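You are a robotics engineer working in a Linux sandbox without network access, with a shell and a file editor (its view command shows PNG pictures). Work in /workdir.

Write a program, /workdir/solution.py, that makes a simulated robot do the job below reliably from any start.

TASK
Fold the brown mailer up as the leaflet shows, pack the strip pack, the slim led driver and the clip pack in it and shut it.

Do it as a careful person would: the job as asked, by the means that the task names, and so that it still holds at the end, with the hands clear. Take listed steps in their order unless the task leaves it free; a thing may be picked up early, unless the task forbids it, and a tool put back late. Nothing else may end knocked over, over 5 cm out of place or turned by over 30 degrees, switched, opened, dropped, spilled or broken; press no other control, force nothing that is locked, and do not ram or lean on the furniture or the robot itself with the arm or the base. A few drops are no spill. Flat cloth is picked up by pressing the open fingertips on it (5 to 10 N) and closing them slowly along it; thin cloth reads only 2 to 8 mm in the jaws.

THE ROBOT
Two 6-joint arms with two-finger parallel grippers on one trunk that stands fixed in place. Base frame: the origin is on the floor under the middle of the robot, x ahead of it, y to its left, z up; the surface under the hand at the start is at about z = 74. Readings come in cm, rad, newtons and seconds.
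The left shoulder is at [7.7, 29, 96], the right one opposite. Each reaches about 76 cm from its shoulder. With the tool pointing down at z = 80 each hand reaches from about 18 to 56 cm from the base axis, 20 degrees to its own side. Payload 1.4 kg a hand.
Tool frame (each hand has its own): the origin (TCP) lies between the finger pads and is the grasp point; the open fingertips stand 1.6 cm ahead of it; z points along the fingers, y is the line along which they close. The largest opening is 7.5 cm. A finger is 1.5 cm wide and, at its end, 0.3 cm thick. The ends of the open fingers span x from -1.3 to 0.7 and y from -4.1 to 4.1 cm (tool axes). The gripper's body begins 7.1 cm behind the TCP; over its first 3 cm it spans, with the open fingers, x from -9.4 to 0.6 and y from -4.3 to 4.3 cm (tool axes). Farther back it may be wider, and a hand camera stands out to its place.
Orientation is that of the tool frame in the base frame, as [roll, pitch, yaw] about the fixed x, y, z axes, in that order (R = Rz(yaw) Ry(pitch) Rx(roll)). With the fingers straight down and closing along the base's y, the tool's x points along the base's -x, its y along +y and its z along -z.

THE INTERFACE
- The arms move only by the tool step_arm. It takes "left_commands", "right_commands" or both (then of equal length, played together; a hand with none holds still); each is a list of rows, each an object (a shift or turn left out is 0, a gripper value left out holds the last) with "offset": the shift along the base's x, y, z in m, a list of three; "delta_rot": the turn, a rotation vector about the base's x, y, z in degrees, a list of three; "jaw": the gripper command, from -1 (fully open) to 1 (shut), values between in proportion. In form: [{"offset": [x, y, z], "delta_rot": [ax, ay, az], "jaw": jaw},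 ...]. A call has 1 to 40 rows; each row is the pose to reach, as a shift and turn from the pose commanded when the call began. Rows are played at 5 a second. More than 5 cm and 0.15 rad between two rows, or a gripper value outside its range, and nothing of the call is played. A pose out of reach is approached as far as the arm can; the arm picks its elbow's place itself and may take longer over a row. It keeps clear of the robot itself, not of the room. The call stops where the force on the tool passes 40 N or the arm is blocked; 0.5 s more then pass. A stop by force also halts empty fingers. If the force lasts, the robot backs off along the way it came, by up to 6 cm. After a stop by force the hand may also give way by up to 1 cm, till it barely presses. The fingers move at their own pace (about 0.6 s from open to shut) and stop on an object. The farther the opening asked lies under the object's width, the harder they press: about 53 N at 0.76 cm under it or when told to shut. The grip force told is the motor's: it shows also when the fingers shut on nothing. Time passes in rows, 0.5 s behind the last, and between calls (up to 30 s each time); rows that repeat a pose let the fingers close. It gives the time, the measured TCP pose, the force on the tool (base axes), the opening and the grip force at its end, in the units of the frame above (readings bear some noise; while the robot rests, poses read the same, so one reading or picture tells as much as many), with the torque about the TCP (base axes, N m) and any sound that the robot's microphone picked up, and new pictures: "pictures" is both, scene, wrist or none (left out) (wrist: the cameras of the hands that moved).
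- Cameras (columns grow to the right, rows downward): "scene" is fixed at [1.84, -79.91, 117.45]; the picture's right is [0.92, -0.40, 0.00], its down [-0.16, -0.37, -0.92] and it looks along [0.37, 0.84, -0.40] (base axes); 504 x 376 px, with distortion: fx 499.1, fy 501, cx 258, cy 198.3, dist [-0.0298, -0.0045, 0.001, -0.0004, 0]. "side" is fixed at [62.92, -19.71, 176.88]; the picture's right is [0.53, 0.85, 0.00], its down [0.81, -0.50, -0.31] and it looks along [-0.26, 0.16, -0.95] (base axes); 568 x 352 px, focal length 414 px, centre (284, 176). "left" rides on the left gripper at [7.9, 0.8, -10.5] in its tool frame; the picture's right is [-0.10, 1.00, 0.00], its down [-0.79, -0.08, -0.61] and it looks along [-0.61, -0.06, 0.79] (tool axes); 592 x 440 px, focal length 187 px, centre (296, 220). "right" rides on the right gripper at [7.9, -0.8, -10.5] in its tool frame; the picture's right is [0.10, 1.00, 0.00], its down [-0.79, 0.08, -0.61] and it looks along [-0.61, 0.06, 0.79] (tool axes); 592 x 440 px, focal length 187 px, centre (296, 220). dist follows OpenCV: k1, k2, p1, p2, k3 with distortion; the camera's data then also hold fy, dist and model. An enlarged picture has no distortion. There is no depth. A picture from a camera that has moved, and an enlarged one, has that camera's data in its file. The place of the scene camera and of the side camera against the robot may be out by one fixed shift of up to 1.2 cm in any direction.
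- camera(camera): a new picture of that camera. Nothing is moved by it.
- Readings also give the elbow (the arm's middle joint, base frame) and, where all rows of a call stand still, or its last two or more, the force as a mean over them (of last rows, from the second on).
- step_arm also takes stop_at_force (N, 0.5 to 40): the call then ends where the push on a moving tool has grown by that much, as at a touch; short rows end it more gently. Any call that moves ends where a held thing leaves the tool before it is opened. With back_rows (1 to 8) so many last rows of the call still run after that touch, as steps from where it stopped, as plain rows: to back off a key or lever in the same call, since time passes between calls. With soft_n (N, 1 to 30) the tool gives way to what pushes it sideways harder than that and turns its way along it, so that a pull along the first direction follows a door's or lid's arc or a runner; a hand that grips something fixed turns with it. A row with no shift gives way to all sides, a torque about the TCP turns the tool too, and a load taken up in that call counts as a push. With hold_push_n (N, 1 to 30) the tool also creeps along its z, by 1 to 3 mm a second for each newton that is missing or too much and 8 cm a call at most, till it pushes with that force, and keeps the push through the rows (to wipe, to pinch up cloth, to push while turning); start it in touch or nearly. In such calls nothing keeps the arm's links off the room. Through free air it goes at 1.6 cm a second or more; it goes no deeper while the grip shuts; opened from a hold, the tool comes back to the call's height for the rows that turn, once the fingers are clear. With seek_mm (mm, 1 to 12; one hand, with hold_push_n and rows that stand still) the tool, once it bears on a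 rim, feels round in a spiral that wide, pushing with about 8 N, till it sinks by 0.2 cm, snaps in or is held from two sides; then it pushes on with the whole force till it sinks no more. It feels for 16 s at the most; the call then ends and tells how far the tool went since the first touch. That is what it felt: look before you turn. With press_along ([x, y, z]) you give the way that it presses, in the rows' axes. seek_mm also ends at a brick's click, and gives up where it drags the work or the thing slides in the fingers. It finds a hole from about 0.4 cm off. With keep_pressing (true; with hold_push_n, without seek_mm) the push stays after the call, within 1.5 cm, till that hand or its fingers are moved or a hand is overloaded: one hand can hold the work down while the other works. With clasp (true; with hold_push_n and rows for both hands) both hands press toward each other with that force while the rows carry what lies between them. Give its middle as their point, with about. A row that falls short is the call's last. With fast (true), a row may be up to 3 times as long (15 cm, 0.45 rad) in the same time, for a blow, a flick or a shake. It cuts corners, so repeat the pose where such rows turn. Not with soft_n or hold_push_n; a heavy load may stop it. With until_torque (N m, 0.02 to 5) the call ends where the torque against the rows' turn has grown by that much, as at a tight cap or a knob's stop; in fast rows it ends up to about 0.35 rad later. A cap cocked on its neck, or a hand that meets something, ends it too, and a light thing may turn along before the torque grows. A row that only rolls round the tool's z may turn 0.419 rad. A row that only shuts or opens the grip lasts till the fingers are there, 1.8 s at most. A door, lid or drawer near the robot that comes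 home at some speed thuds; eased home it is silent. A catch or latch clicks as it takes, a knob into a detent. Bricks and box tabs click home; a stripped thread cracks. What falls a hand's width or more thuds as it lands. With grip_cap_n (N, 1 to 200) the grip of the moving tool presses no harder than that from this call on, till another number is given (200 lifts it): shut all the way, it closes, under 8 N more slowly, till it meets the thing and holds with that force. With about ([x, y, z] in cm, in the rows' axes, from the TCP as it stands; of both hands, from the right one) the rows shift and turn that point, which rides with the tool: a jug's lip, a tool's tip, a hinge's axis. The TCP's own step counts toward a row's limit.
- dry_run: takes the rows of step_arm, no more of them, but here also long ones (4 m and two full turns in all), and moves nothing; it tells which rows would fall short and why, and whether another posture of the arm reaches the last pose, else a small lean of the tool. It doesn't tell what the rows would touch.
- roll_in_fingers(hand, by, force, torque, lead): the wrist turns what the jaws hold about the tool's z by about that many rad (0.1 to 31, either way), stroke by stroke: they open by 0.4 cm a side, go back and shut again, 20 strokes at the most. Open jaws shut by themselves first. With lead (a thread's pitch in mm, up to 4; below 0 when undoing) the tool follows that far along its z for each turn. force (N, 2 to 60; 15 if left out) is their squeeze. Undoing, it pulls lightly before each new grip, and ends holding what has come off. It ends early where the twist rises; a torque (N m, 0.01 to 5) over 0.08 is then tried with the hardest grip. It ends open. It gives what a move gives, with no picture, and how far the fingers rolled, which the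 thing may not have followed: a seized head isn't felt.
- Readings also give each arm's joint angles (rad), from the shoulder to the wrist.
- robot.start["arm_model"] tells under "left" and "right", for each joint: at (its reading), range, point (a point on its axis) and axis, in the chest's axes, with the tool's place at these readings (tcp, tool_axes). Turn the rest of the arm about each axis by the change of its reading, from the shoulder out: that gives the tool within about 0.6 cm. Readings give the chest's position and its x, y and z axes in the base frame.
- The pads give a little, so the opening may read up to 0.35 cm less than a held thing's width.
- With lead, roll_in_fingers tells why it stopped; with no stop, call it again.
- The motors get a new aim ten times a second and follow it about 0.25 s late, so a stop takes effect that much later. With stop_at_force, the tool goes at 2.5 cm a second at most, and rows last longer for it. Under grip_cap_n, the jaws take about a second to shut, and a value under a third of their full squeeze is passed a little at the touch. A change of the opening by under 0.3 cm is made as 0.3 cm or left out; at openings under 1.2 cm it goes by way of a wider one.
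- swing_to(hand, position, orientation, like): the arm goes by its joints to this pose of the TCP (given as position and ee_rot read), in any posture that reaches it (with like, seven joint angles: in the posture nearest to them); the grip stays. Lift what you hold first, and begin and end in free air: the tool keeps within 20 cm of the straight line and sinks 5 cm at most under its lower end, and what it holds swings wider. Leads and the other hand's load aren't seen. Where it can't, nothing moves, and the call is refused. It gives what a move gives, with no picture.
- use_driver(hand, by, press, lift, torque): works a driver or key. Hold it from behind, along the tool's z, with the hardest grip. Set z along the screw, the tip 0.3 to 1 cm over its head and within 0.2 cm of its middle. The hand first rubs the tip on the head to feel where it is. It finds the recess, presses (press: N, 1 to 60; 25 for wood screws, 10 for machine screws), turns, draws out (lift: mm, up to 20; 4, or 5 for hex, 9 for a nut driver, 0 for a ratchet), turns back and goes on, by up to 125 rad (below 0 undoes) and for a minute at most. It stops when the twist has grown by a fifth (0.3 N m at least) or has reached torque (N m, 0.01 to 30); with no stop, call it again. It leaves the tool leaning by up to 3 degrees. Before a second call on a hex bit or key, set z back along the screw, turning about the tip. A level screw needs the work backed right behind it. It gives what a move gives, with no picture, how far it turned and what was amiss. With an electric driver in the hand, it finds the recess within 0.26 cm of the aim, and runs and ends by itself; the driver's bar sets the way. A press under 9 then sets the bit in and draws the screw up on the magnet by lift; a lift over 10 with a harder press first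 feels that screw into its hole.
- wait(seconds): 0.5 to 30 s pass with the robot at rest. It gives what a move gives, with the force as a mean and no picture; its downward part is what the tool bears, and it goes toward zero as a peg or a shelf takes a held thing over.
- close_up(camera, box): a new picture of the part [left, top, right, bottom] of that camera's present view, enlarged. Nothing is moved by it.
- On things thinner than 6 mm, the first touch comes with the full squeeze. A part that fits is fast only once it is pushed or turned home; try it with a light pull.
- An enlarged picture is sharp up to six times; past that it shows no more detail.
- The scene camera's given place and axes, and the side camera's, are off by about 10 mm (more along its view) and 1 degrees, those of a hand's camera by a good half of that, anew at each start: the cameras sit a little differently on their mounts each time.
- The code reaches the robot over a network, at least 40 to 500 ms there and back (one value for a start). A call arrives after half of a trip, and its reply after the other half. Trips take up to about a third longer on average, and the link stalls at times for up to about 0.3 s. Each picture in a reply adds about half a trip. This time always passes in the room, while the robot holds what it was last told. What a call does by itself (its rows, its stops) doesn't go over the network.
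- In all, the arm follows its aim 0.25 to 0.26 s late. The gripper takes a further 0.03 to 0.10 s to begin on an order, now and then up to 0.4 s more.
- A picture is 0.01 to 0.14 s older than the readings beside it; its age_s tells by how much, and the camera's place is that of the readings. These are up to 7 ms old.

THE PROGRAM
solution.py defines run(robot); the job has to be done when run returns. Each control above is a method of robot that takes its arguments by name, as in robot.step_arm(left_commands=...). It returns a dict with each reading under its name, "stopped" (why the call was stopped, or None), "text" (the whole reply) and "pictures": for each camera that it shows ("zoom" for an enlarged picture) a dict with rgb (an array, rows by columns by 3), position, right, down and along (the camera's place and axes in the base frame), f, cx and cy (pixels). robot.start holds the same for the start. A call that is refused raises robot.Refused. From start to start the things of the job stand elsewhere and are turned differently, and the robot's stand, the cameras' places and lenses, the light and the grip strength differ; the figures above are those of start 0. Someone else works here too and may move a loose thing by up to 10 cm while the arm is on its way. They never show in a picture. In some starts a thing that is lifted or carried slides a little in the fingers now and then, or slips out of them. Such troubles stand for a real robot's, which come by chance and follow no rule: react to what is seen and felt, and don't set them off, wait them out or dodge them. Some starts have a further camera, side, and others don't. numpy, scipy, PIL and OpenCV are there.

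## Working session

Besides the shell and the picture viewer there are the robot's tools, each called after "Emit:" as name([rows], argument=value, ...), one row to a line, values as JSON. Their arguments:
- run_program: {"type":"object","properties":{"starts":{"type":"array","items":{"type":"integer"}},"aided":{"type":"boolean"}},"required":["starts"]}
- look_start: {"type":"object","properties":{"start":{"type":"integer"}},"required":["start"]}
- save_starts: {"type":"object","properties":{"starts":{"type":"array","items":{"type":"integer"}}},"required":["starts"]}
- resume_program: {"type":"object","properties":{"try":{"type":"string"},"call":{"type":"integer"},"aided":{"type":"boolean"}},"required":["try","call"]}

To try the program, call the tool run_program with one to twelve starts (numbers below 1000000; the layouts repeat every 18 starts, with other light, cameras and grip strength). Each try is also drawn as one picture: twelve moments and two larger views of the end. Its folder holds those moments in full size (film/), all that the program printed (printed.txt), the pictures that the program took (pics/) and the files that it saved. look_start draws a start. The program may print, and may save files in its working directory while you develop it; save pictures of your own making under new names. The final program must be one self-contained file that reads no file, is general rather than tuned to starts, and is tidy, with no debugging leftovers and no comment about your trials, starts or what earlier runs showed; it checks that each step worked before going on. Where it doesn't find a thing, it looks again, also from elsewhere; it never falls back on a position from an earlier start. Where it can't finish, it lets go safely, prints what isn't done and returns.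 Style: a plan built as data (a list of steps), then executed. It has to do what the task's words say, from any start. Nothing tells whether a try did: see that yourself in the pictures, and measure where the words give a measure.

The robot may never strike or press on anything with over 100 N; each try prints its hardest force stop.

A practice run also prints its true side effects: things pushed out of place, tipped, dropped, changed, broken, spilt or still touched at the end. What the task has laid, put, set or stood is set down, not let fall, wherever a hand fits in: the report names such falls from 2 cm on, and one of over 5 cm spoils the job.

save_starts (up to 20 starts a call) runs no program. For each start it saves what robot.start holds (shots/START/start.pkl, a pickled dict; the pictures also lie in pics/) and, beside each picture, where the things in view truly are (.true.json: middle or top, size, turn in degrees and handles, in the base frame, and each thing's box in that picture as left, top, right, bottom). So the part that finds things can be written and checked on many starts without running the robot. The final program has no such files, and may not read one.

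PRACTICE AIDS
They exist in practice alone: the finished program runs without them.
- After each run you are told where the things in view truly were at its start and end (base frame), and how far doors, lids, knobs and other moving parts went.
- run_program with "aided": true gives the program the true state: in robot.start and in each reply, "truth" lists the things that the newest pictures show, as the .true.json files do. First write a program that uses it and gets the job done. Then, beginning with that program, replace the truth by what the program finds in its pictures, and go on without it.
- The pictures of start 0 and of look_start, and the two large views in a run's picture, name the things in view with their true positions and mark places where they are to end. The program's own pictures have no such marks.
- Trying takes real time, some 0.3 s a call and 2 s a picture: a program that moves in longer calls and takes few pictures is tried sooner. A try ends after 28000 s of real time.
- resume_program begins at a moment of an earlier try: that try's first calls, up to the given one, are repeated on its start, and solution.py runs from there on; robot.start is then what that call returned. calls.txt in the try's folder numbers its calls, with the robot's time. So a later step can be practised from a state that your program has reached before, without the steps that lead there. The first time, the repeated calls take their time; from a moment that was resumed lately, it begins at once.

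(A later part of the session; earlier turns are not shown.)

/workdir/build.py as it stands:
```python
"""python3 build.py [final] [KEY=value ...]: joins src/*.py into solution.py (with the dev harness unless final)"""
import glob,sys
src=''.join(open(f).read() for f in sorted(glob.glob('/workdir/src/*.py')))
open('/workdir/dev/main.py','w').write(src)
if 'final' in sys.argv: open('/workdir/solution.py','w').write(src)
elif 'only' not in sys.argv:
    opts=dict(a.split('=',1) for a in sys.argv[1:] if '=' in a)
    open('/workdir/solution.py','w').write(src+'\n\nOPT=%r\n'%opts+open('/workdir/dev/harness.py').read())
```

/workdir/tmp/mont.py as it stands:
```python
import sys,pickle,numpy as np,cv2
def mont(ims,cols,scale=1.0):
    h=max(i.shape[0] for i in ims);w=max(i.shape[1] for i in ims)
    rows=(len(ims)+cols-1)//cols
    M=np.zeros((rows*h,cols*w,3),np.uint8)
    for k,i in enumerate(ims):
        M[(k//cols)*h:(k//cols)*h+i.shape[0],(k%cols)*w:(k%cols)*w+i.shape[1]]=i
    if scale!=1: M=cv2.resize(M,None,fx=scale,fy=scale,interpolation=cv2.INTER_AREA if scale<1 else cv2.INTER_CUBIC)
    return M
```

Emit:
run_program(starts=[38,39,40,41,42,43])

```text
start 38: the program ran to its end; ended at 676 s after 351 calls; force stops 0; side effects: none; picture: runs/095_start38/film.png
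truly, at the start (base frame, cm): brown mailer middle [36.3, 6.1, 74.1], turned -97.0 degrees; strip pack middle [26.1, -25.4, 74.8], turned -113.0 degrees; brown mailer inside top [36.7, 6.0, 74.3], turned -97.0 degrees; slim led driver middle [41.6, 39.9, 74.9], turned -89.0 degrees; clip pack middle [58.9, 34.8, 74.8], turned 174.0 degrees; brown mailer right front ear middle [25.9, -4.9, 74.1], turned to -0.0 degrees (shut 90.0, open 0.0); brown mailer right outer wall middle [34.8, -7.0, 74.1], turned to -0.0 degrees (shut 90.0, open 0.0); brown mailer right wall top middle [34.4, -10.7, 74.1], turned to 0.0 degrees (shut 90.0, open 0.0); brown mailer front wall middle [27.2, 7.1, 74.1], turned to 0.0 degrees (shut 90.0, open 0.0); brown mailer right inner wall middle [33.9, -14.3, 74.1], turned to 0.0 degrees (shut 90.0, open 0.0); brown mailer right back ear middle [44.0, -7.0, 74.1], turned to 0.0 degrees (shut 90.0, open 0.0); brown mailer back wall middle [45.5, 5.0, 74.1], turned to -0.0 degrees (shut 90.0, open 0.0); brown mailer left front ear middle [28.7, 19.2, 74.1], turned to -0.0 degrees (shut 90.0, open 0.0); brown mailer left wall top middle [38.3, 22.8, 74.1], turned to 0.0 degrees (shut 90.0, open 0.0); brown mailer left inner wall middle [38.7, 26.4, 74.1], turned to 0.0 degrees (shut 90.0, open 0.0); brown mailer left outer wall middle [37.8, 19.2, 74.1], turned to -0.0 degrees (shut 90.0, open 0.0)
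truly, at the end (base frame, cm): brown mailer middle [42.0, -0.2, 74.1], turned -88.0 degrees; strip pack middle [39.1, -0.4, 75.1], turned -88.0 degrees; slim led driver middle [44.9, 2.2, 75.2], turned 95.0 degrees; clip pack middle [44.0, -4.7, 75.1], turned -178.0 degrees; brown mailer left wall top middle [41.6, 9.3, 80.8], turned to 92.1 degrees (shut 90.0, open 0.0); brown mailer right wall top middle [42.3, -9.8, 80.8], turned to 91.6 degrees (shut 90.0, open 0.0); brown mailer left front ear middle [38.3, 9.1, 77.4], turned to 89.5 degrees (shut 90.0, open 0.0); brown mailer right front ear middle [39.0, -9.9, 77.4], turned to 89.5 degrees (shut 90.0, open 0.0); brown mailer left outer wall middle [41.6, 9.6, 77.5], turned to 89.6 degrees (shut 90.0, open 0.0); brown mailer left lid wing middle [41.8, 8.0, 78.2], turned to 100.0 degrees (shut 90.0, open 0.0); brown mailer left inner wall middle [41.7, 8.9, 77.5], turned to 87.3 degrees (shut 90.0, open 0.0); brown mailer right outer wall middle [42.3, -10.1, 77.5], turned to 89.6 degrees (shut 90.0, open 0.0); brown mailer right lid wing middle [42.3, -8.4, 78.2], turned to 102.9 degrees (shut 90.0, open 0.0); brown mailer right inner wall middle [42.3, -9.4, 77.5], turned to 87.8 degrees (shut 90.0, open 0.0); brown mailer left back ear middle [44.8, 9.4, 77.3], turned to 89.5 degrees (shut 90.0, open 0.0); brown mailer lid middle [42.0, -0.2, 80.6], turned to 91.2 degrees (shut 90.0, open 0.0)
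truly, parts that move: brown mailer right front ear turns from 90 (shut) to 0 (open) degrees: -0 at the start, -0 to 172 on the way, 89.5 at the end; brown mailer right outer wall turns from 90 (shut) to 0 (open) degrees: -0 at the start, -0.4 to 90.4 on the way, 89.6 at the end; brown mailer right wall top turns from 90 (shut) to 0 (open) degrees: 0 at the start, 0 to 99.5 on the way, 91.6 at the end; brown mailer front wall turns from 90 (shut) to 0 (open) degrees: 0 at the start, 0 to 91.7 on the way, 89.2 at the end; brown mailer right inner wall turns from 90 (shut) to 0 (open) degrees: 0 at the start, 0 to 104.7 on the way, 87.8 at the end; brown mailer right back ear turns from 90 (shut) to 0 (open) degrees: 0 at the start, -79 to 172 on the way, 89.5 at the end; brown mailer back wall turns from 90 (shut) to 0 (open) degrees: -0 at the start, -0 to 161.8 on the way, 91.1 at the end; brown mailer left front ear turns from 90 (shut) to 0 (open) degrees: -0 at the start, -0 to 172 on the way, 89.5 at the end

start 39: the program ran to its end; ended at 654 s after 375 calls; force stops 0; side effects: none; picture: runs/095_start39/film.png
truly, at the start (base frame, cm): brown mailer middle [26.8, -10.4, 74.1], turned -112.0 degrees; strip pack middle [27.2, -47.9, 74.8], turned 175.0 degrees; brown mailer inside top [27.2, -10.5, 74.3], turned -112.0 degrees; slim led driver middle [25.6, 18.3, 74.9], turned 8.0 degrees; clip pack middle [52.5, -0.6, 74.8], turned -145.0 degrees; brown mailer left outer wall middle [31.8, 1.8, 74.1], turned to -0.0 degrees (shut 90.0, open 0.0); brown mailer right lid wing middle [39.6, -27.7, 74.1], turned to 0.0 degrees (shut 90.0, open 0.0); brown mailer left front ear middle [22.9, 4.3, 74.1], turned to -0.0 degrees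 (shut 90.0, open 0.0); brown mailer left wall top middle [33.2, 5.2, 74.1], turned to 0.0 degrees (shut 90.0, open 0.0); brown mailer right back ear middle [30.6, -25.1, 74.1], turned to 0.0 degrees (shut 90.0, open 0.0); brown mailer left inner wall middle [34.6, 8.6, 74.1], turned to 0.0 degrees (shut 90.0, open 0.0); brown mailer left back ear middle [39.8, -2.6, 74.1], turned to 0.0 degrees (shut 90.0, open 0.0); brown mailer front wall middle [18.3, -6.9, 74.1], turned to 0.0 degrees (shut 90.0, open 0.0); brown mailer lid middle [43.8, -17.3, 74.1], turned to -0.0 degrees (shut 90.0, open 0.0); brown mailer back wall middle [35.4, -13.9, 74.1], turned to -0.0 degrees (shut 90.0, open 0.0); brown mailer tuck flap middle [51.8, -20.7, 74.1], turned to -0.0 degrees (shut 90.0, open 0.0)
truly, at the end (base frame, cm): brown mailer middle [41.7, -0.4, 74.1], turned -89.0 degrees; strip pack middle [38.8, -0.7, 75.1], turned -89.0 degrees; brown mailer inside top [42.1, -0.4, 74.3], turned -89.0 degrees; slim led driver middle [44.9, 1.9, 75.2], turned -88.0 degrees; clip pack middle [43.6, -4.8, 75.1], turned -179.0 degrees; brown mailer left wall top middle [41.6, 9.1, 80.8], turned to 92.2 degrees (shut 90.0, open 0.0); brown mailer right wall top middle [41.8, -9.9, 80.8], turned to 91.9 degrees (shut 90.0, open 0.0); brown mailer left front ear middle [38.3, 9.1, 77.4], turned to 89.5 degrees (shut 90.0, open 0.0); brown mailer left outer wall middle [41.6, 9.5, 77.5], turned to 89.6 degrees (shut 90.0, open 0.0); brown mailer right outer wall middle [41.8, -10.2, 77.5], turned to 89.6 degrees (shut 90.0, open 0.0); brown mailer left lid wing middle [41.7, 7.9, 78.2], turned to 99.3 degrees (shut 90.0, open 0.0); brown mailer left inner wall middle [41.6, 8.7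, 77.5], turned to 87.2 degrees (shut 90.0, open 0.0); brown mailer right lid wing middle [41.8, -8.5, 78.2], turned to 102.9 degrees (shut 90.0, open 0.0); brown mailer right inner wall middle [41.8, -9.5, 77.5], turned to 87.4 degrees (shut 90.0, open 0.0); brown mailer left back ear middle [44.8, 9.1, 77.3], turned to 89.5 degrees (shut 90.0, open 0.0); brown mailer right back ear middle [45.0, -9.9, 77.3], turned to 89.5 degrees (shut 90.0, open 0.0)
truly, parts that move: brown mailer left outer wall turns from 90 (shut) to 0 (open) degrees: -0 at the start, -0 to 90.4 on the way, 89.6 at the end; brown mailer right lid wing turns from 90 (shut) to 0 (open) degrees: 0 at the start, 0 to 172 on the way, 102.9 at the end; brown mailer left front ear turns from 90 (shut) to 0 (open) degrees: -0 at the start, -0 to 172 on the way, 89.5 at the end; brown mailer left wall top turns from 90 (shut) to 0 (open) degrees: 0 at the start, -0.1 to 99.6 on the way, 92.2 at the end; brown mailer right back ear turns from 90 (shut) to 0 (open) degrees: 0 at the start, -78.8 to 171.8 on the way, 89.5 at the end; brown mailer left inner wall turns from 90 (shut) to 0 (open) degrees: 0 at the start, -0.1 to 99.8 on the way, 87.2 at the end; brown mailer left back ear turns from 90 (shut) to 0 (open) degrees: 0 at the start, -79.4 to 171.9 on the way, 89.5 at the end; brown mailer front wall turns from 90 (shut) to 0 (open) degrees: 0 at the start, 0 to 90.9 on the way, 89.2 at the end

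start 40: the program ran to its end; ended at 649 s after 395 calls; force stops 0; side effects: none; picture: runs/095_start40/film.png
truly, at the start (base frame, cm): brown mailer middle [27.7, 2.2, 74.1], turned -91.0 degrees; strip pack middle [37.5, -27.1, 74.8], turned -171.0 degrees; brown mailer inside top [28.1, 2.1, 74.3], turned -91.0 degrees; slim led driver middle [44.5, 20.0, 74.9], turned 38.0 degrees; clip pack middle [22.7, 30.9, 74.8], turned 17.0 degrees; brown mailer left back ear middle [37.1, 14.1, 74.1], turned to 0.0 degrees (shut 90.0, open 0.0); brown mailer right back ear middle [36.5, -10.2, 74.1], turned to 0.0 degrees (shut 90.0, open 0.0); brown mailer right outer wall middle [27.4, -11.0, 74.1], turned to -0.0 degrees (shut 90.0, open 0.0); brown mailer left wall top middle [28.2, 19.0, 74.1], turned to 0.0 degrees (shut 90.0, open 0.0); brown mailer left outer wall middle [28.1, 15.4, 74.1], turned to -0.0 degrees (shut 90.0, open 0.0); brown mailer left inner wall middle [28.2, 22.7, 74.1], turned to 0.0 degrees (shut 90.0, open 0.0); brown mailer right wall top middle [27.3, -14.7, 74.1], turned to 0.0 degrees (shut 90.0, open 0.0); brown mailer back wall middle [37.0, 1.9, 74.1], turned to -0.0 degrees (shut 90.0, open 0.0); brown mailer right inner wall middle [27.2, -18.3, 74.1], turned to 0.0 degrees (shut 90.0, open 0.0); brown mailer left lid wing middle [46.4, 12.9, 74.1], turned to 0.0 degrees (shut 90.0, open 0.0); brown mailer right lid wing middle [45.8, -9.5, 74.1], turned to 0.0 degrees (shut 90.0, open 0.0)
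truly, at the end (base frame, cm): brown mailer middle [40.4, -0.3, 74.1], turned -89.0 degrees; strip pack middle [37.6, -0.4, 75.1], turned -88.0 degrees; slim led driver middle [43.4, 2.0, 75.2], turned -86.0 degrees; clip pack middle [42.8, -4.8, 75.1], turned -1.0 degrees; brown mailer left wall top middle [40.4, 9.2, 80.8], turned to 92.0 degrees (shut 90.0, open 0.0); brown mailer right wall top middle [40.5, -9.8, 80.8], turned to 92.1 degrees (shut 90.0, open 0.0); brown mailer left front ear middle [37.1, 9.2, 77.4], turned to 89.5 degrees (shut 90.0, open 0.0); brown mailer right front ear middle [37.2, -9.8, 77.4], turned to 89.5 degrees (shut 90.0, open 0.0); brown mailer left outer wall middle [40.4, 9.6, 77.5], turned to 89.6 degrees (shut 90.0, open 0.0); brown mailer right outer wall middle [40.5, -10.1, 77.5], turned to 89.6 degrees (shut 90.0, open 0.0); brown mailer left lid wing middle [40.5, 8.0, 78.2], turned to 99.1 degrees (shut 90.0, open 0.0); brown mailer left inner wall middle [40.4, 8.8, 77.5], turned to 87.3 degrees (shut 90.0, open 0.0); brown mailer right lid wing middle [40.6, -8.4, 78.2], turned to 102.9 degrees (shut 90.0, open 0.0); brown mailer right inner wall middle [40.5, -9.4, 77.5], turned to 87.3 degrees (shut 90.0, open 0.0); brown mailer left back ear middle [43.6, 9.2, 77.3], turned to 89.5 degrees (shut 90.0, open 0.0); brown mailer right back ear middle [43.7, -9.8, 77.3], turned to 89.5 degrees (shut 90.0, open 0.0)
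truly, parts that move: brown mailer left back ear turns from 90 (shut) to 0 (open) degrees: 0 at the start, -78.9 to 172 on the way, 89.5 at the end; brown mailer right back ear turns from 90 (shut) to 0 (open) degrees: 0 at the start, -79.6 to 172 on the way, 89.5 at the end; brown mailer right outer wall turns from 90 (shut) to 0 (open) degrees: -0 at the start, -0 to 90.4 on the way, 89.6 at the end; brown mailer left wall top turns from 90 (shut) to 0 (open) degrees: 0 at the start, 0 to 99.7 on the way, 92 at the end; brown mailer left outer wall turns from 90 (shut) to 0 (open) degrees: -0 at the start, -0 to 90.4 on the way, 89.6 at the end; brown mailer left inner wall turns from 90 (shut) to 0 (open) degrees: 0 at the start, 0 to 103.6 on the way, 87.3 at the end; brown mailer right wall top turns from 90 (shut) to 0 (open) degrees: 0 at the start, 0 to 99.6 on the way, 92.1 at the end; brown mailer back wall turns from 90 (shut) to 0 (open) degrees: -0 at the start, -0 to 161.6 on the way, 91.1 at the end

start 41: the program ran to its end; ended at 686 s after 389 calls; force stops 0; side effects: none; picture: runs/095_start41/film.png
truly, at the start (base frame, cm): brown mailer middle [41.8, -4.1, 74.1], turned -106.0 degrees; strip pack middle [42.8, -33.8, 74.8], turned 23.0 degrees; brown mailer inside top [42.2, -4.2, 74.3], turned -106.0 degrees; slim led driver middle [33.1, 26.8, 74.9], turned -162.0 degrees; clip pack middle [62.6, 29.7, 74.8], turned -39.0 degrees; brown mailer right front ear middle [29.6, -13.1, 74.1], turned to -0.0 degrees (shut 90.0, open 0.0); brown mailer left front ear middle [36.5, 10.2, 74.1], turned to -0.0 degrees (shut 90.0, open 0.0); brown mailer front wall middle [33.0, -1.4, 74.1], turned to 0.0 degrees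 (shut 90.0, open 0.0); brown mailer right outer wall middle [38.1, -16.7, 74.1], turned to -0.0 degrees (shut 90.0, open 0.0); brown mailer right wall top middle [37.0, -20.3, 74.1], turned to 0.0 degrees (shut 90.0, open 0.0); brown mailer left wall top middle [46.6, 12.1, 74.1], turned to 0.0 degrees (shut 90.0, open 0.0); brown mailer left inner wall middle [47.6, 15.6, 74.1], turned to 0.0 degrees (shut 90.0, open 0.0); brown mailer left outer wall middle [45.5, 8.6, 74.1], turned to -0.0 degrees (shut 90.0, open 0.0); brown mailer right inner wall middle [36.0, -23.7, 74.1], turned to 0.0 degrees (shut 90.0, open 0.0); brown mailer right back ear middle [47.1, -18.3, 74.1], turned to 0.0 degrees (shut 90.0, open 0.0); brown mailer back wall middle [50.7, -6.7, 74.1], turned to -0.0 degrees (shut 90.0, open 0.0)
truly, at the end (base frame, cm): brown mailer middle [41.4, 0.0, 74.1], turned -89.0 degrees; strip pack middle [38.0, 0.0, 75.1], turned 90.0 degrees; brown mailer inside top [41.8, 0.0, 74.3], turned -89.0 degrees; slim led driver middle [44.4, 2.5, 75.2], turned 94.0 degrees; clip pack middle [43.7, -4.4, 75.1], turned 0.0 degrees; brown mailer right wall top middle [41.5, -9.5, 80.8], turned to 91.9 degrees (shut 90.0, open 0.0); brown mailer left wall top middle [41.2, 9.6, 80.8], turned to 91.6 degrees (shut 90.0, open 0.0); brown mailer right front ear middle [38.2, -9.5, 77.4], turned to 89.5 degrees (shut 90.0, open 0.0); brown mailer left front ear middle [37.9, 9.5, 77.4], turned to 89.5 degrees (shut 90.0, open 0.0); brown mailer right outer wall middle [41.5, -9.8, 77.5], turned to 89.6 degrees (shut 90.0, open 0.0); brown mailer left outer wall middle [41.2, 9.9, 77.5], turned to 89.6 degrees (shut 90.0, open 0.0); brown mailer right lid wing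 middle [41.6, -8.1, 78.2], turned to 102.9 degrees (shut 90.0, open 0.0); brown mailer right inner wall middle [41.5, -9.1, 77.5], turned to 87.5 degrees (shut 90.0, open 0.0); brown mailer left lid wing middle [41.3, 8.3, 78.2], turned to 99.6 degrees (shut 90.0, open 0.0); brown mailer left inner wall middle [41.2, 9.2, 77.5], turned to 87.8 degrees (shut 90.0, open 0.0); brown mailer left back ear middle [44.4, 9.6, 77.3], turned to 89.5 degrees (shut 90.0, open 0.0)
truly, parts that move: brown mailer right front ear turns from 90 (shut) to 0 (open) degrees: -0 at the start, -0 to 172 on the way, 89.5 at the end; brown mailer left front ear turns from 90 (shut) to 0 (open) degrees: -0 at the start, -0 to 172 on the way, 89.5 at the end; brown mailer front wall turns from 90 (shut) to 0 (open) degrees: 0 at the start, 0 to 91.9 on the way, 89.2 at the end; brown mailer right outer wall turns from 90 (shut) to 0 (open) degrees: -0 at the start, -0 to 90.4 on the way, 89.6 at the end; brown mailer right wall top turns from 90 (shut) to 0 (open) degrees: 0 at the start, 0 to 99.5 on the way, 91.9 at the end; brown mailer left wall top turns from 90 (shut) to 0 (open) degrees: 0 at the start, 0 to 99.7 on the way, 91.6 at the end; brown mailer left inner wall turns from 90 (shut) to 0 (open) degrees: 0 at the start, 0 to 103.6 on the way, 87.8 at the end; brown mailer left outer wall turns from 90 (shut) to 0 (open) degrees: -0 at the start, -0.1 to 90.4 on the way, 89.6 at the end

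start 42: the program ran to its end; ended at 707 s after 417 calls; force stops 0; side effects: none; picture: runs/095_start42/film.png
truly, at the start (base frame, cm): brown mailer middle [30.6, -8.9, 74.1], turned -106.0 degrees; strip pack middle [37.5, -42.5, 74.8], turned -47.0 degrees; brown mailer inside top [31.0, -9.0, 74.3], turned -106.0 degrees; slim led driver middle [20.6, 14.5, 74.9], turned -75.0 degrees; clip pack middle [43.7, 28.5, 74.8], turned -21.0 degrees; brown mailer right back ear middle [35.9, -23.1, 74.1], turned to 0.0 degrees (shut 90.0, open 0.0); brown mailer back wall middle [39.5, -11.5, 74.1], turned to -0.0 degrees (shut 90.0, open 0.0); brown mailer right outer wall middle [26.9, -21.6, 74.1], turned to -0.0 degrees (shut 90.0, open 0.0); brown mailer right wall top middle [25.8, -25.1, 74.1], turned to 0.0 degrees (shut 90.0, open 0.0); brown mailer right lid wing middle [45.1, -24.9, 74.1], turned to 0.0 degrees (shut 90.0, open 0.0); brown mailer lid middle [48.2, -14.1, 74.1], turned to -0.0 degrees (shut 90.0, open 0.0); brown mailer right inner wall middle [24.8, -28.6, 74.1], turned to 0.0 degrees (shut 90.0, open 0.0); brown mailer left front ear middle [25.3, 5.3, 74.1], turned to -0.0 degrees (shut 90.0, open 0.0); brown mailer right front ear middle [18.5, -17.9, 74.1], turned to -0.0 degrees (shut 90.0, open 0.0); brown mailer front wall middle [21.8, -6.3, 74.1], turned to 0.0 degrees (shut 90.0, open 0.0); brown mailer left outer wall middle [34.4, 3.7, 74.1], turned to -0.0 degrees (shut 90.0, open 0.0)
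truly, at the end (base frame, cm): brown mailer middle [41.3, -0.4, 74.1], turned -90.0 degrees; strip pack middle [38.5, -0.4, 75.1], turned 90.0 degrees; brown mailer inside top [41.7, -0.4, 74.3], turned -90.0 degrees; slim led driver middle [44.5, 1.9, 75.2], turned -86.0 degrees; clip pack middle [43.2, -4.9, 75.1], turned 1.0 degrees; brown mailer left wall top middle [41.3, 9.1, 80.8], turned to 92.2 degrees (shut 90.0, open 0.0); brown mailer right wall top middle [41.4, -9.9, 80.8], turned to 91.7 degrees (shut 90.0, open 0.0); brown mailer left front ear middle [38.0, 9.1, 77.4], turned to 89.5 degrees (shut 90.0, open 0.0); brown mailer right front ear middle [38.1, -10.0, 77.4], turned to 89.5 degrees (shut 90.0, open 0.0); brown mailer left outer wall middle [41.3, 9.4, 77.5], turned to 89.6 degrees (shut 90.0, open 0.0); brown mailer left lid wing middle [41.4, 7.9, 78.2], turned to 99.3 degrees (shut 90.0, open 0.0); brown mailer left inner wall middle [41.3, 8.7, 77.5], turned to 87.2 degrees (shut 90.0, open 0.0); brown mailer right outer wall middle [41.4, -10.3, 77.5], turned to 89.6 degrees (shut 90.0, open 0.0); brown mailer right lid wing middle [41.5, -8.6, 78.2], turned to 102.9 degrees (shut 90.0, open 0.0); brown mailer right inner wall middle [41.4, -9.6, 77.5], turned to 87.7 degrees (shut 90.0, open 0.0); brown mailer left back ear middle [44.5, 9.1, 77.3], turned to 89.5 degrees (shut 90.0, open 0.0)
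truly, parts that move: brown mailer right back ear turns from 90 (shut) to 0 (open) degrees: 0 at the start, -78.4 to 172 on the way, 89.5 at the end; brown mailer back wall turns from 90 (shut) to 0 (open) degrees: -0 at the start, -0.1 to 162.1 on the way, 91.1 at the end; brown mailer right outer wall turns from 90 (shut) to 0 (open) degrees: -0 at the start, -0.1 to 90.4 on the way, 89.6 at the end; brown mailer right wall top turns from 90 (shut) to 0 (open) degrees: 0 at the start, 0 to 99.6 on the way, 91.7 at the end; brown mailer right lid wing turns from 90 (shut) to 0 (open) degrees: 0 at the start, 0 to 172 on the way, 102.9 at the end; brown mailer lid turns from 90 (shut) to 0 (open) degrees: -0 at the start, -1 to 91.2 on the way, 91.2 at the end; brown mailer right inner wall turns from 90 (shut) to 0 (open) degrees: 0 at the start, 0 to 109.1 on the way, 87.7 at the end; brown mailer left front ear turns from 90 (shut) to 0 (open) degrees: -0 at the start, -0 to 172 on the way, 89.5 at the end

start 43: the program ran to its end; ended at 237 s after 138 calls; force stops 0; side effects: none; picture: runs/095_start43/film.png
truly, at the start (base frame, cm): brown mailer middle [30.9, 9.4, 74.1], turned -126.0 degrees; strip pack middle [27.1, -32.0, 74.8], turned 3.0 degrees; brown mailer inside top [31.2, 9.2, 74.3], turned -126.0 degrees; slim led driver middle [29.3, 38.0, 74.9], turned 173.0 degrees; clip pack middle [48.8, 40.5, 74.8], turned 0.0 degrees; brown mailer right outer wall middle [23.1, -1.3, 74.1], turned to -0.0 degrees (shut 90.0, open 0.0); brown mailer right back ear middle [31.2, -5.7, 74.1], turned to 0.0 degrees (shut 90.0, open 0.0); brown mailer right wall top middle [21.0, -4.3, 74.1], turned to 0.0 degrees (shut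 90.0, open 0.0); brown mailer right inner wall middle [18.9, -7.2, 74.1], turned to 0.0 degrees (shut 90.0, open 0.0); brown mailer back wall middle [38.4, 4.0, 74.1], turned to -0.0 degrees (shut 90.0, open 0.0); brown mailer right front ear middle [16.4, 4.9, 74.1], turned to -0.0 degrees (shut 90.0, open 0.0); brown mailer front wall middle [23.4, 14.8, 74.1], turned to 0.0 degrees (shut 90.0, open 0.0); brown mailer right lid wing middle [39.2, -10.4, 74.1], turned to 0.0 degrees (shut 90.0, open 0.0); brown mailer left front ear middle [30.6, 24.6, 74.1], turned to -0.0 degrees (shut 90.0, open 0.0); brown mailer lid middle [45.7, -1.3, 74.1], turned to -0.0 degrees (shut 90.0, open 0.0); brown mailer left outer wall middle [38.6, 20.1, 74.1], turned to -0.0 degrees (shut 90.0, open 0.0)
truly, at the end (base frame, cm): brown mailer middle [35.7, 1.5, 74.1], turned -94.0 degrees; strip pack middle [40.5, -34.9, 74.8], turned 0.0 degrees; brown mailer inside top [36.1, 1.4, 74.3], turned -94.0 degrees; slim led driver middle [38.3, 38.9, 74.9], turned 180.0 degrees; clip pack middle [48.8, 40.5, 74.8], turned 0.0 degrees; brown mailer left lid wing middle [51.1, 11.5, 83.1], turned to 0.1 degrees (shut 90.0, open 0.0); brown mailer left back ear middle [44.7, 13.0, 76.5], turned to 1.4 degrees (shut 90.0, open 0.0); brown mailer left wall top middle [37.0, 18.3, 74.2], turned to 0.0 degrees (shut 90.0, open 0.0); brown mailer left inner wall middle [37.3, 21.9, 74.2], turned to 0.0 degrees (shut 90.0, open 0.0); brown mailer left outer wall middle [36.7, 14.6, 74.2], turned to 0.0 degrees (shut 90.0, open 0.0); brown mailer right inner wall middle [34.2, -19.0, 74.2], turned to 0.0 degrees (shut 90.0, open 0.0); brown mailer right back ear middle [41.8, -10.5, 77.6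], turned to 39.7 degrees (shut 90.0, open 0.0); brown mailer right lid wing middle [49.4, -10.8, 83.1], turned to 0.1 degrees (shut 90.0, open 0.0); brown mailer right wall top middle [34.5, -15.4, 74.2], turned to 0.0 degrees (shut 90.0, open 0.0); brown mailer lid middle [50.3, 0.4, 83.1], turned to -0.1 degrees (shut 90.0, open 0.0); brown mailer right outer wall middle [34.7, -11.7, 74.2], turned to 0.2 degrees (shut 90.0, open 0.0)
truly, parts that move: brown mailer right outer wall turns from 90 (shut) to 0 (open) degrees: -0 at the start, -0.1 to 0.3 on the way, 0.2 at the end; brown mailer right back ear turns from 90 (shut) to 0 (open) degrees: 0 at the start, 0 to 78.2 on the way, 39.7 at the end; brown mailer right wall top turns from 90 (shut) to 0 (open) degrees: 0 at the start, 0 to 0 on the way, 0 at the end; brown mailer right inner wall turns from 90 (shut) to 0 (open) degrees: 0 at the start, 0 to 0 on the way, 0 at the end; brown mailer back wall turns from 90 (shut) to 0 (open) degrees: -0 at the start, -0 to 91.9 on the way, 46.1 at the end; brown mailer right front ear turns from 90 (shut) to 0 (open) degrees: -0 at the start, -0 to 0.2 on the way, 0.2 at the end; brown mailer front wall turns from 90 (shut) to 0 (open) degrees: 0 at the start, 0 to 0 on the way, 0 at the end; brown mailer right lid wing turns from 90 (shut) to 0 (open) degrees: 0 at the start, 0 to 0.1 on the way, 0.1 at the end
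Stopped, because the second back ear could not be taken. Not done: raise the back wall, crease the back wall, raise the front wall, centre the mailer, fold the right ears, change hands, fold the left ears, hold both walls, lock the right side, hold the right side, lock the left side, let go of the box, pack the strip pack, pack the slim led driver, pack the clip pack, make way for the wings, hold the lid, fold the tuck flap, fold the wings, shut the lid, withdraw
```

View /workdir/runs/095_start43/film.png

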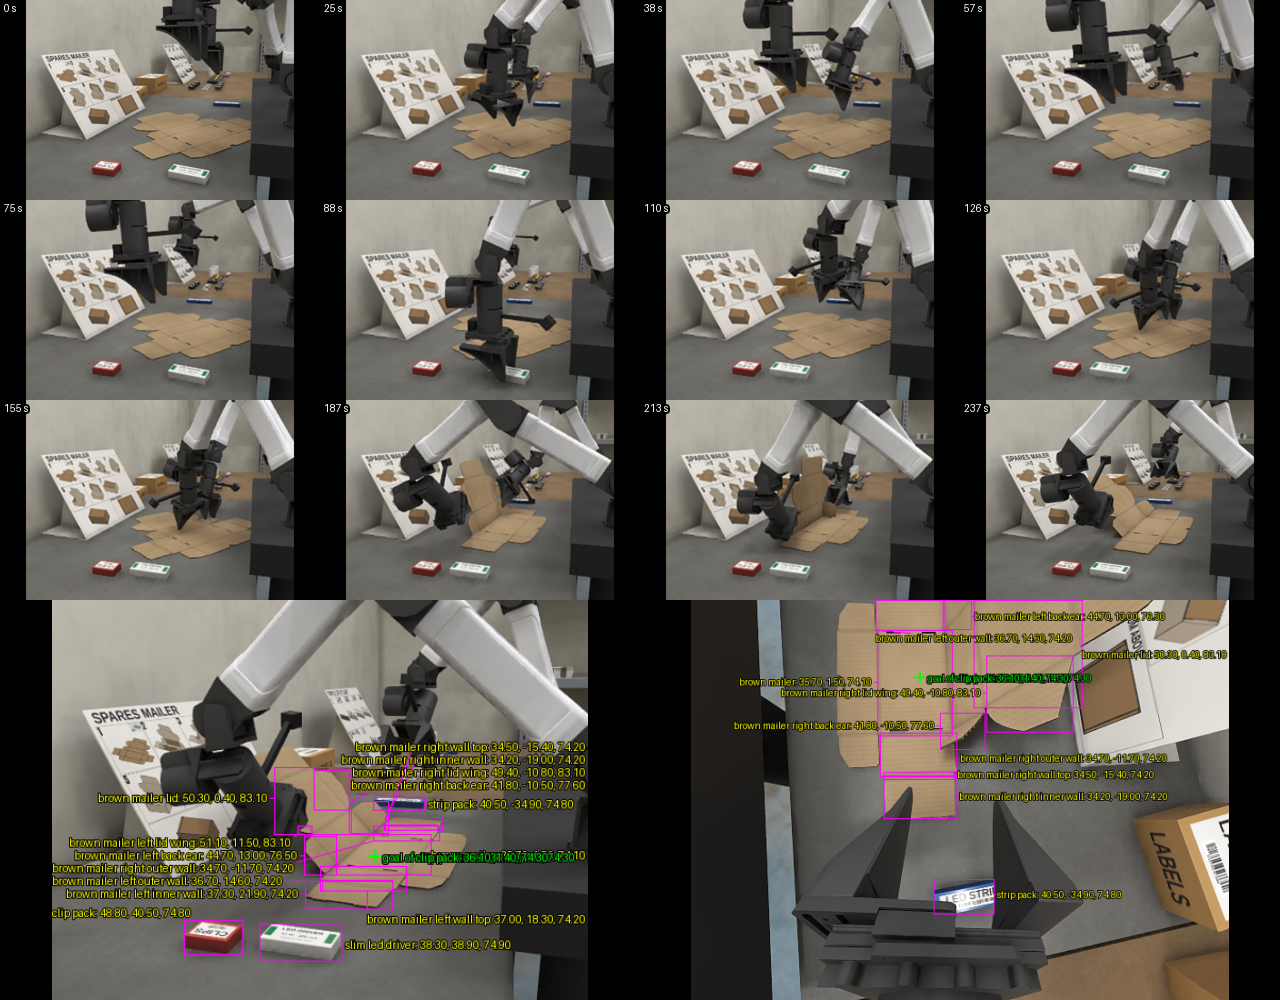

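```bash
cd /workdir && cat runs/095_start43/calls.txt | cut -c1-200 | tail -50; python3 build.py until=raise_the_front_wall
```

```text
89 144.7 s step_arm
90 145.9 s step_arm
91 147.1 s step_arm
92 150.1 s step_arm
93 151.3 s step_arm
94 155.3 s step_arm
95 159.1 s step_arm
96 161.5 s step_arm
97 163.7 s step_arm
98 164.0 s camera
99 164.4 s camera
100 168.6 s step_arm
101 170.0 s step_arm
102 171.6 s step_arm
103 173.4 s step_arm
104 175.4 s step_arm
105 180.0 s step_arm
106 186.8 s step_arm
107 187.1 s camera
108 187.5 s camera
109 189.8 s step_arm
110 191.4 s step_arm
111 193.0 s step_arm
112 194.7 s step_arm
113 196.4 s step_arm
114 201.7 s step_arm
115 201.9 s camera
116 202.4 s camera
117 204.2 s step_arm
118 205.8 s step_arm
119 207.2 s step_arm
120 208.6 s step_arm
121 210.1 s step_arm
122 210.3 s camera
123 210.9 s camera
124 213.0 s step_arm
125 214.6 s step_arm
126 216.0 s step_arm
127 217.4 s step_arm
128 218.9 s step_arm
129 219.2 s camera
130 219.6 s camera
131 221.7 s step_arm
132 223.3 s step_arm
133 224.7 s step_arm
134 226.1 s step_arm
135 227.6 s step_arm
136 231.6 s step_arm
137 233.2 s step_arm
138 237.3 s step_arm
```

Emit:
run_program(starts=[43], aided=true)

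```text
start 43: the program ran to its end; ended at 229 s after 131 calls; force stops 0; side effects: mailer right back ear is still touched; mailer left back ear is still touched; picture: runs/096_start43/film.png
truly, at the start (base frame, cm): brown mailer middle [30.9, 9.4, 74.1], turned -126.0 degrees; strip pack middle [27.1, -32.0, 74.8], turned 3.0 degrees; brown mailer inside top [31.2, 9.2, 74.3], turned -126.0 degrees; slim led driver middle [29.3, 38.0, 74.9], turned 173.0 degrees; clip pack middle [48.8, 40.5, 74.8], turned 0.0 degrees; brown mailer right outer wall middle [23.1, -1.3, 74.1], turned to -0.0 degrees (shut 90.0, open 0.0); brown mailer right back ear middle [31.2, -5.7, 74.1], turned to 0.0 degrees (shut 90.0, open 0.0); brown mailer right wall top middle [21.0, -4.3, 74.1], turned to 0.0 degrees (shut 90.0, open 0.0); brown mailer right inner wall middle [18.9, -7.2, 74.1], turned to 0.0 degrees (shut 90.0, open 0.0); brown mailer back wall middle [38.4, 4.0, 74.1], turned to -0.0 degrees (shut 90.0, open 0.0); brown mailer right front ear middle [16.4, 4.9, 74.1], turned to -0.0 degrees (shut 90.0, open 0.0); brown mailer front wall middle [23.4, 14.8, 74.1], turned to 0.0 degrees (shut 90.0, open 0.0); brown mailer right lid wing middle [39.2, -10.4, 74.1], turned to 0.0 degrees (shut 90.0, open 0.0); brown mailer left front ear middle [30.6, 24.6, 74.1], turned to -0.0 degrees (shut 90.0, open 0.0); brown mailer lid middle [45.7, -1.3, 74.1], turned to -0.0 degrees (shut 90.0, open 0.0); brown mailer left outer wall middle [38.6, 20.1, 74.1], turned to -0.0 degrees (shut 90.0, open 0.0)
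truly, at the end (base frame, cm): brown mailer middle [47.1, 0.7, 74.2], turned -91.0 degrees; strip pack middle [40.5, -34.9, 74.8], turned 0.0 degrees; brown mailer inside top [47.5, 0.7, 74.4], turned -91.0 degrees; slim led driver middle [38.3, 38.9, 74.9], turned 180.0 degrees; clip pack middle [48.8, 40.5, 74.8], turned 0.0 degrees; brown mailer left back ear middle [52.5, 12.6, 77.5], turned to 13.7 degrees (shut 90.0, open 0.0); brown mailer right back ear middle [52.4, -11.5, 77.3], turned to 10.5 degrees (shut 90.0, open 0.0); brown mailer left outer wall middle [47.3, 13.9, 74.3], turned to 0.0 degrees (shut 90.0, open 0.0); brown mailer right outer wall middle [47.0, -12.5, 74.2], turned to 0.6 degrees (shut 90.0, open 0.0); brown mailer left wall top middle [47.4, 17.6, 74.3], turned to -0.0 degrees (shut 90.0, open 0.0); brown mailer right wall top middle [46.9, -16.2, 74.2], turned to -0.0 degrees (shut 90.0, open 0.0); brown mailer right lid wing middle [52.7, -10.7, 86.6], turned to 0.2 degrees (shut 90.0, open 0.0); brown mailer left lid wing middle [53.0, 11.7, 86.7], turned to 0.1 degrees (shut 90.0, open 0.0); brown mailer right inner wall middle [46.9, -19.8, 74.2], turned to -0.0 degrees (shut 90.0, open 0.0); brown mailer left inner wall middle [47.4, 21.2, 74.3], turned to -0.0 degrees (shut 90.0, open 0.0); brown mailer back wall middle [53.0, 0.6, 77.6], turned to 90.8 degrees (shut 90.0, open 0.0)
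truly, parts that move: brown mailer right outer wall turns from 90 (shut) to 0 (open) degrees: -0 at the start, -0.1 to 0.6 on the way, 0.6 at the end; brown mailer right back ear turns from 90 (shut) to 0 (open) degrees: 0 at the start, -78.7 to 76 on the way, 10.5 at the end; brown mailer right wall top turns from 90 (shut) to 0 (open) degrees: 0 at the start, 0 to 0 on the way, -0 at the end; brown mailer right inner wall turns from 90 (shut) to 0 (open) degrees: 0 at the start, 0 to 0 on the way, -0 at the end; brown mailer back wall turns from 90 (shut) to 0 (open) degrees: -0 at the start, -0 to 162.2 on the way, 90.8 at the end; brown mailer right front ear turns from 90 (shut) to 0 (open) degrees: -0 at the start, -0 to 0.1 on the way, 0.1 at the end; brown mailer front wall turns from 90 (shut) to 0 (open) degrees: 0 at the start, 0 to 0 on the way, 0 at the end; brown mailer right lid wing turns from 90 (shut) to 0 (open) degrees: 0 at the start, 0 to 0.2 on the way, 0.2 at the end
```

```bash
cd /workdir && ls runs/095_start43/pics | tail -24; ls runs/095_start43 runs/095_start43/film; ./F runs/096_start43 "raise the back wall" "crease" 220 | tail -32; cat dev/vw.py
```

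```text
106_left.json
106_left.png
107_right.json
107_right.png
120_left.json
120_left.png
121_right.json
121_right.png
131_left.json
131_left.png
132_right.json
132_right.png
140_left.json
140_left.png
141_right.json
141_right.png
147_left.json
147_left.png
148_right.json
148_right.png
155_left.json
155_left.png
156_right.json
156_right.png
runs/095_start43:
calls.txt
film
film.png
pics
printed.txt
solution.py

runs/095_start43/film:
00_0s.png
01_25s.png
02_38s.png
03_57s.png
04_75s.png
05_88s.png
06_110s.png
07_126s.png
08_155s.png
09_187s.png
10_213s.png
11_237s.png
"""offline views: load(run) -> list of dicts with 'view'; looks(run)"""
import sys,pickle,glob;sys.path.insert(0,'/workdir/dev');sys.path.insert(0,'/workdir/tmp')
import numpy as np,cv2
from main import *
from mont import mont
def stream(f):
    out=[]
    try:
        with open(f,'rb') as h:
            while True: out.append(pickle.load(h))
    except (EOFError,FileNotFoundError): return out
def rundir(r): return sorted(glob.glob('/workdir/runs/%03d_*'%r))[0] if isinstance(r,int) else r
def mk(d):
    p=dict(d['picture']);p['rgb']=cv2.imdecode(p['rgb'],1);v=View(p);v.raw=p['rgb'];v.pose=d['pose'];v.mark_gripper(d['hand_pose'],d['width']);return v
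def views(r): return stream(rundir(r)+'/views.pkl')
def looks(r):
    V={d['n']:d for d in views(r)};L=stream(rundir(r)+'/looks.pkl')
    for l in L: l['raw']=[V[n] for n in l['n']];l['run']=rundir(r).split('/')[-1]
    return L
def show(ims,cols=3,scale=1,f='/workdir/tmp/a.png'): cv2.imwrite(f,mont([np.ascontiguousarray(i[...,::-1]) for i in ims],cols,scale))
def thing_truth(d,n):
    t=d['truth'][n];return d['gauge']@flat(*t['centre'][:2],t['yaw'],t['centre'][2]-THINGS[n][0][2]/2)grep: runs/runs/096_start43/log.txt: No such file or directory
```

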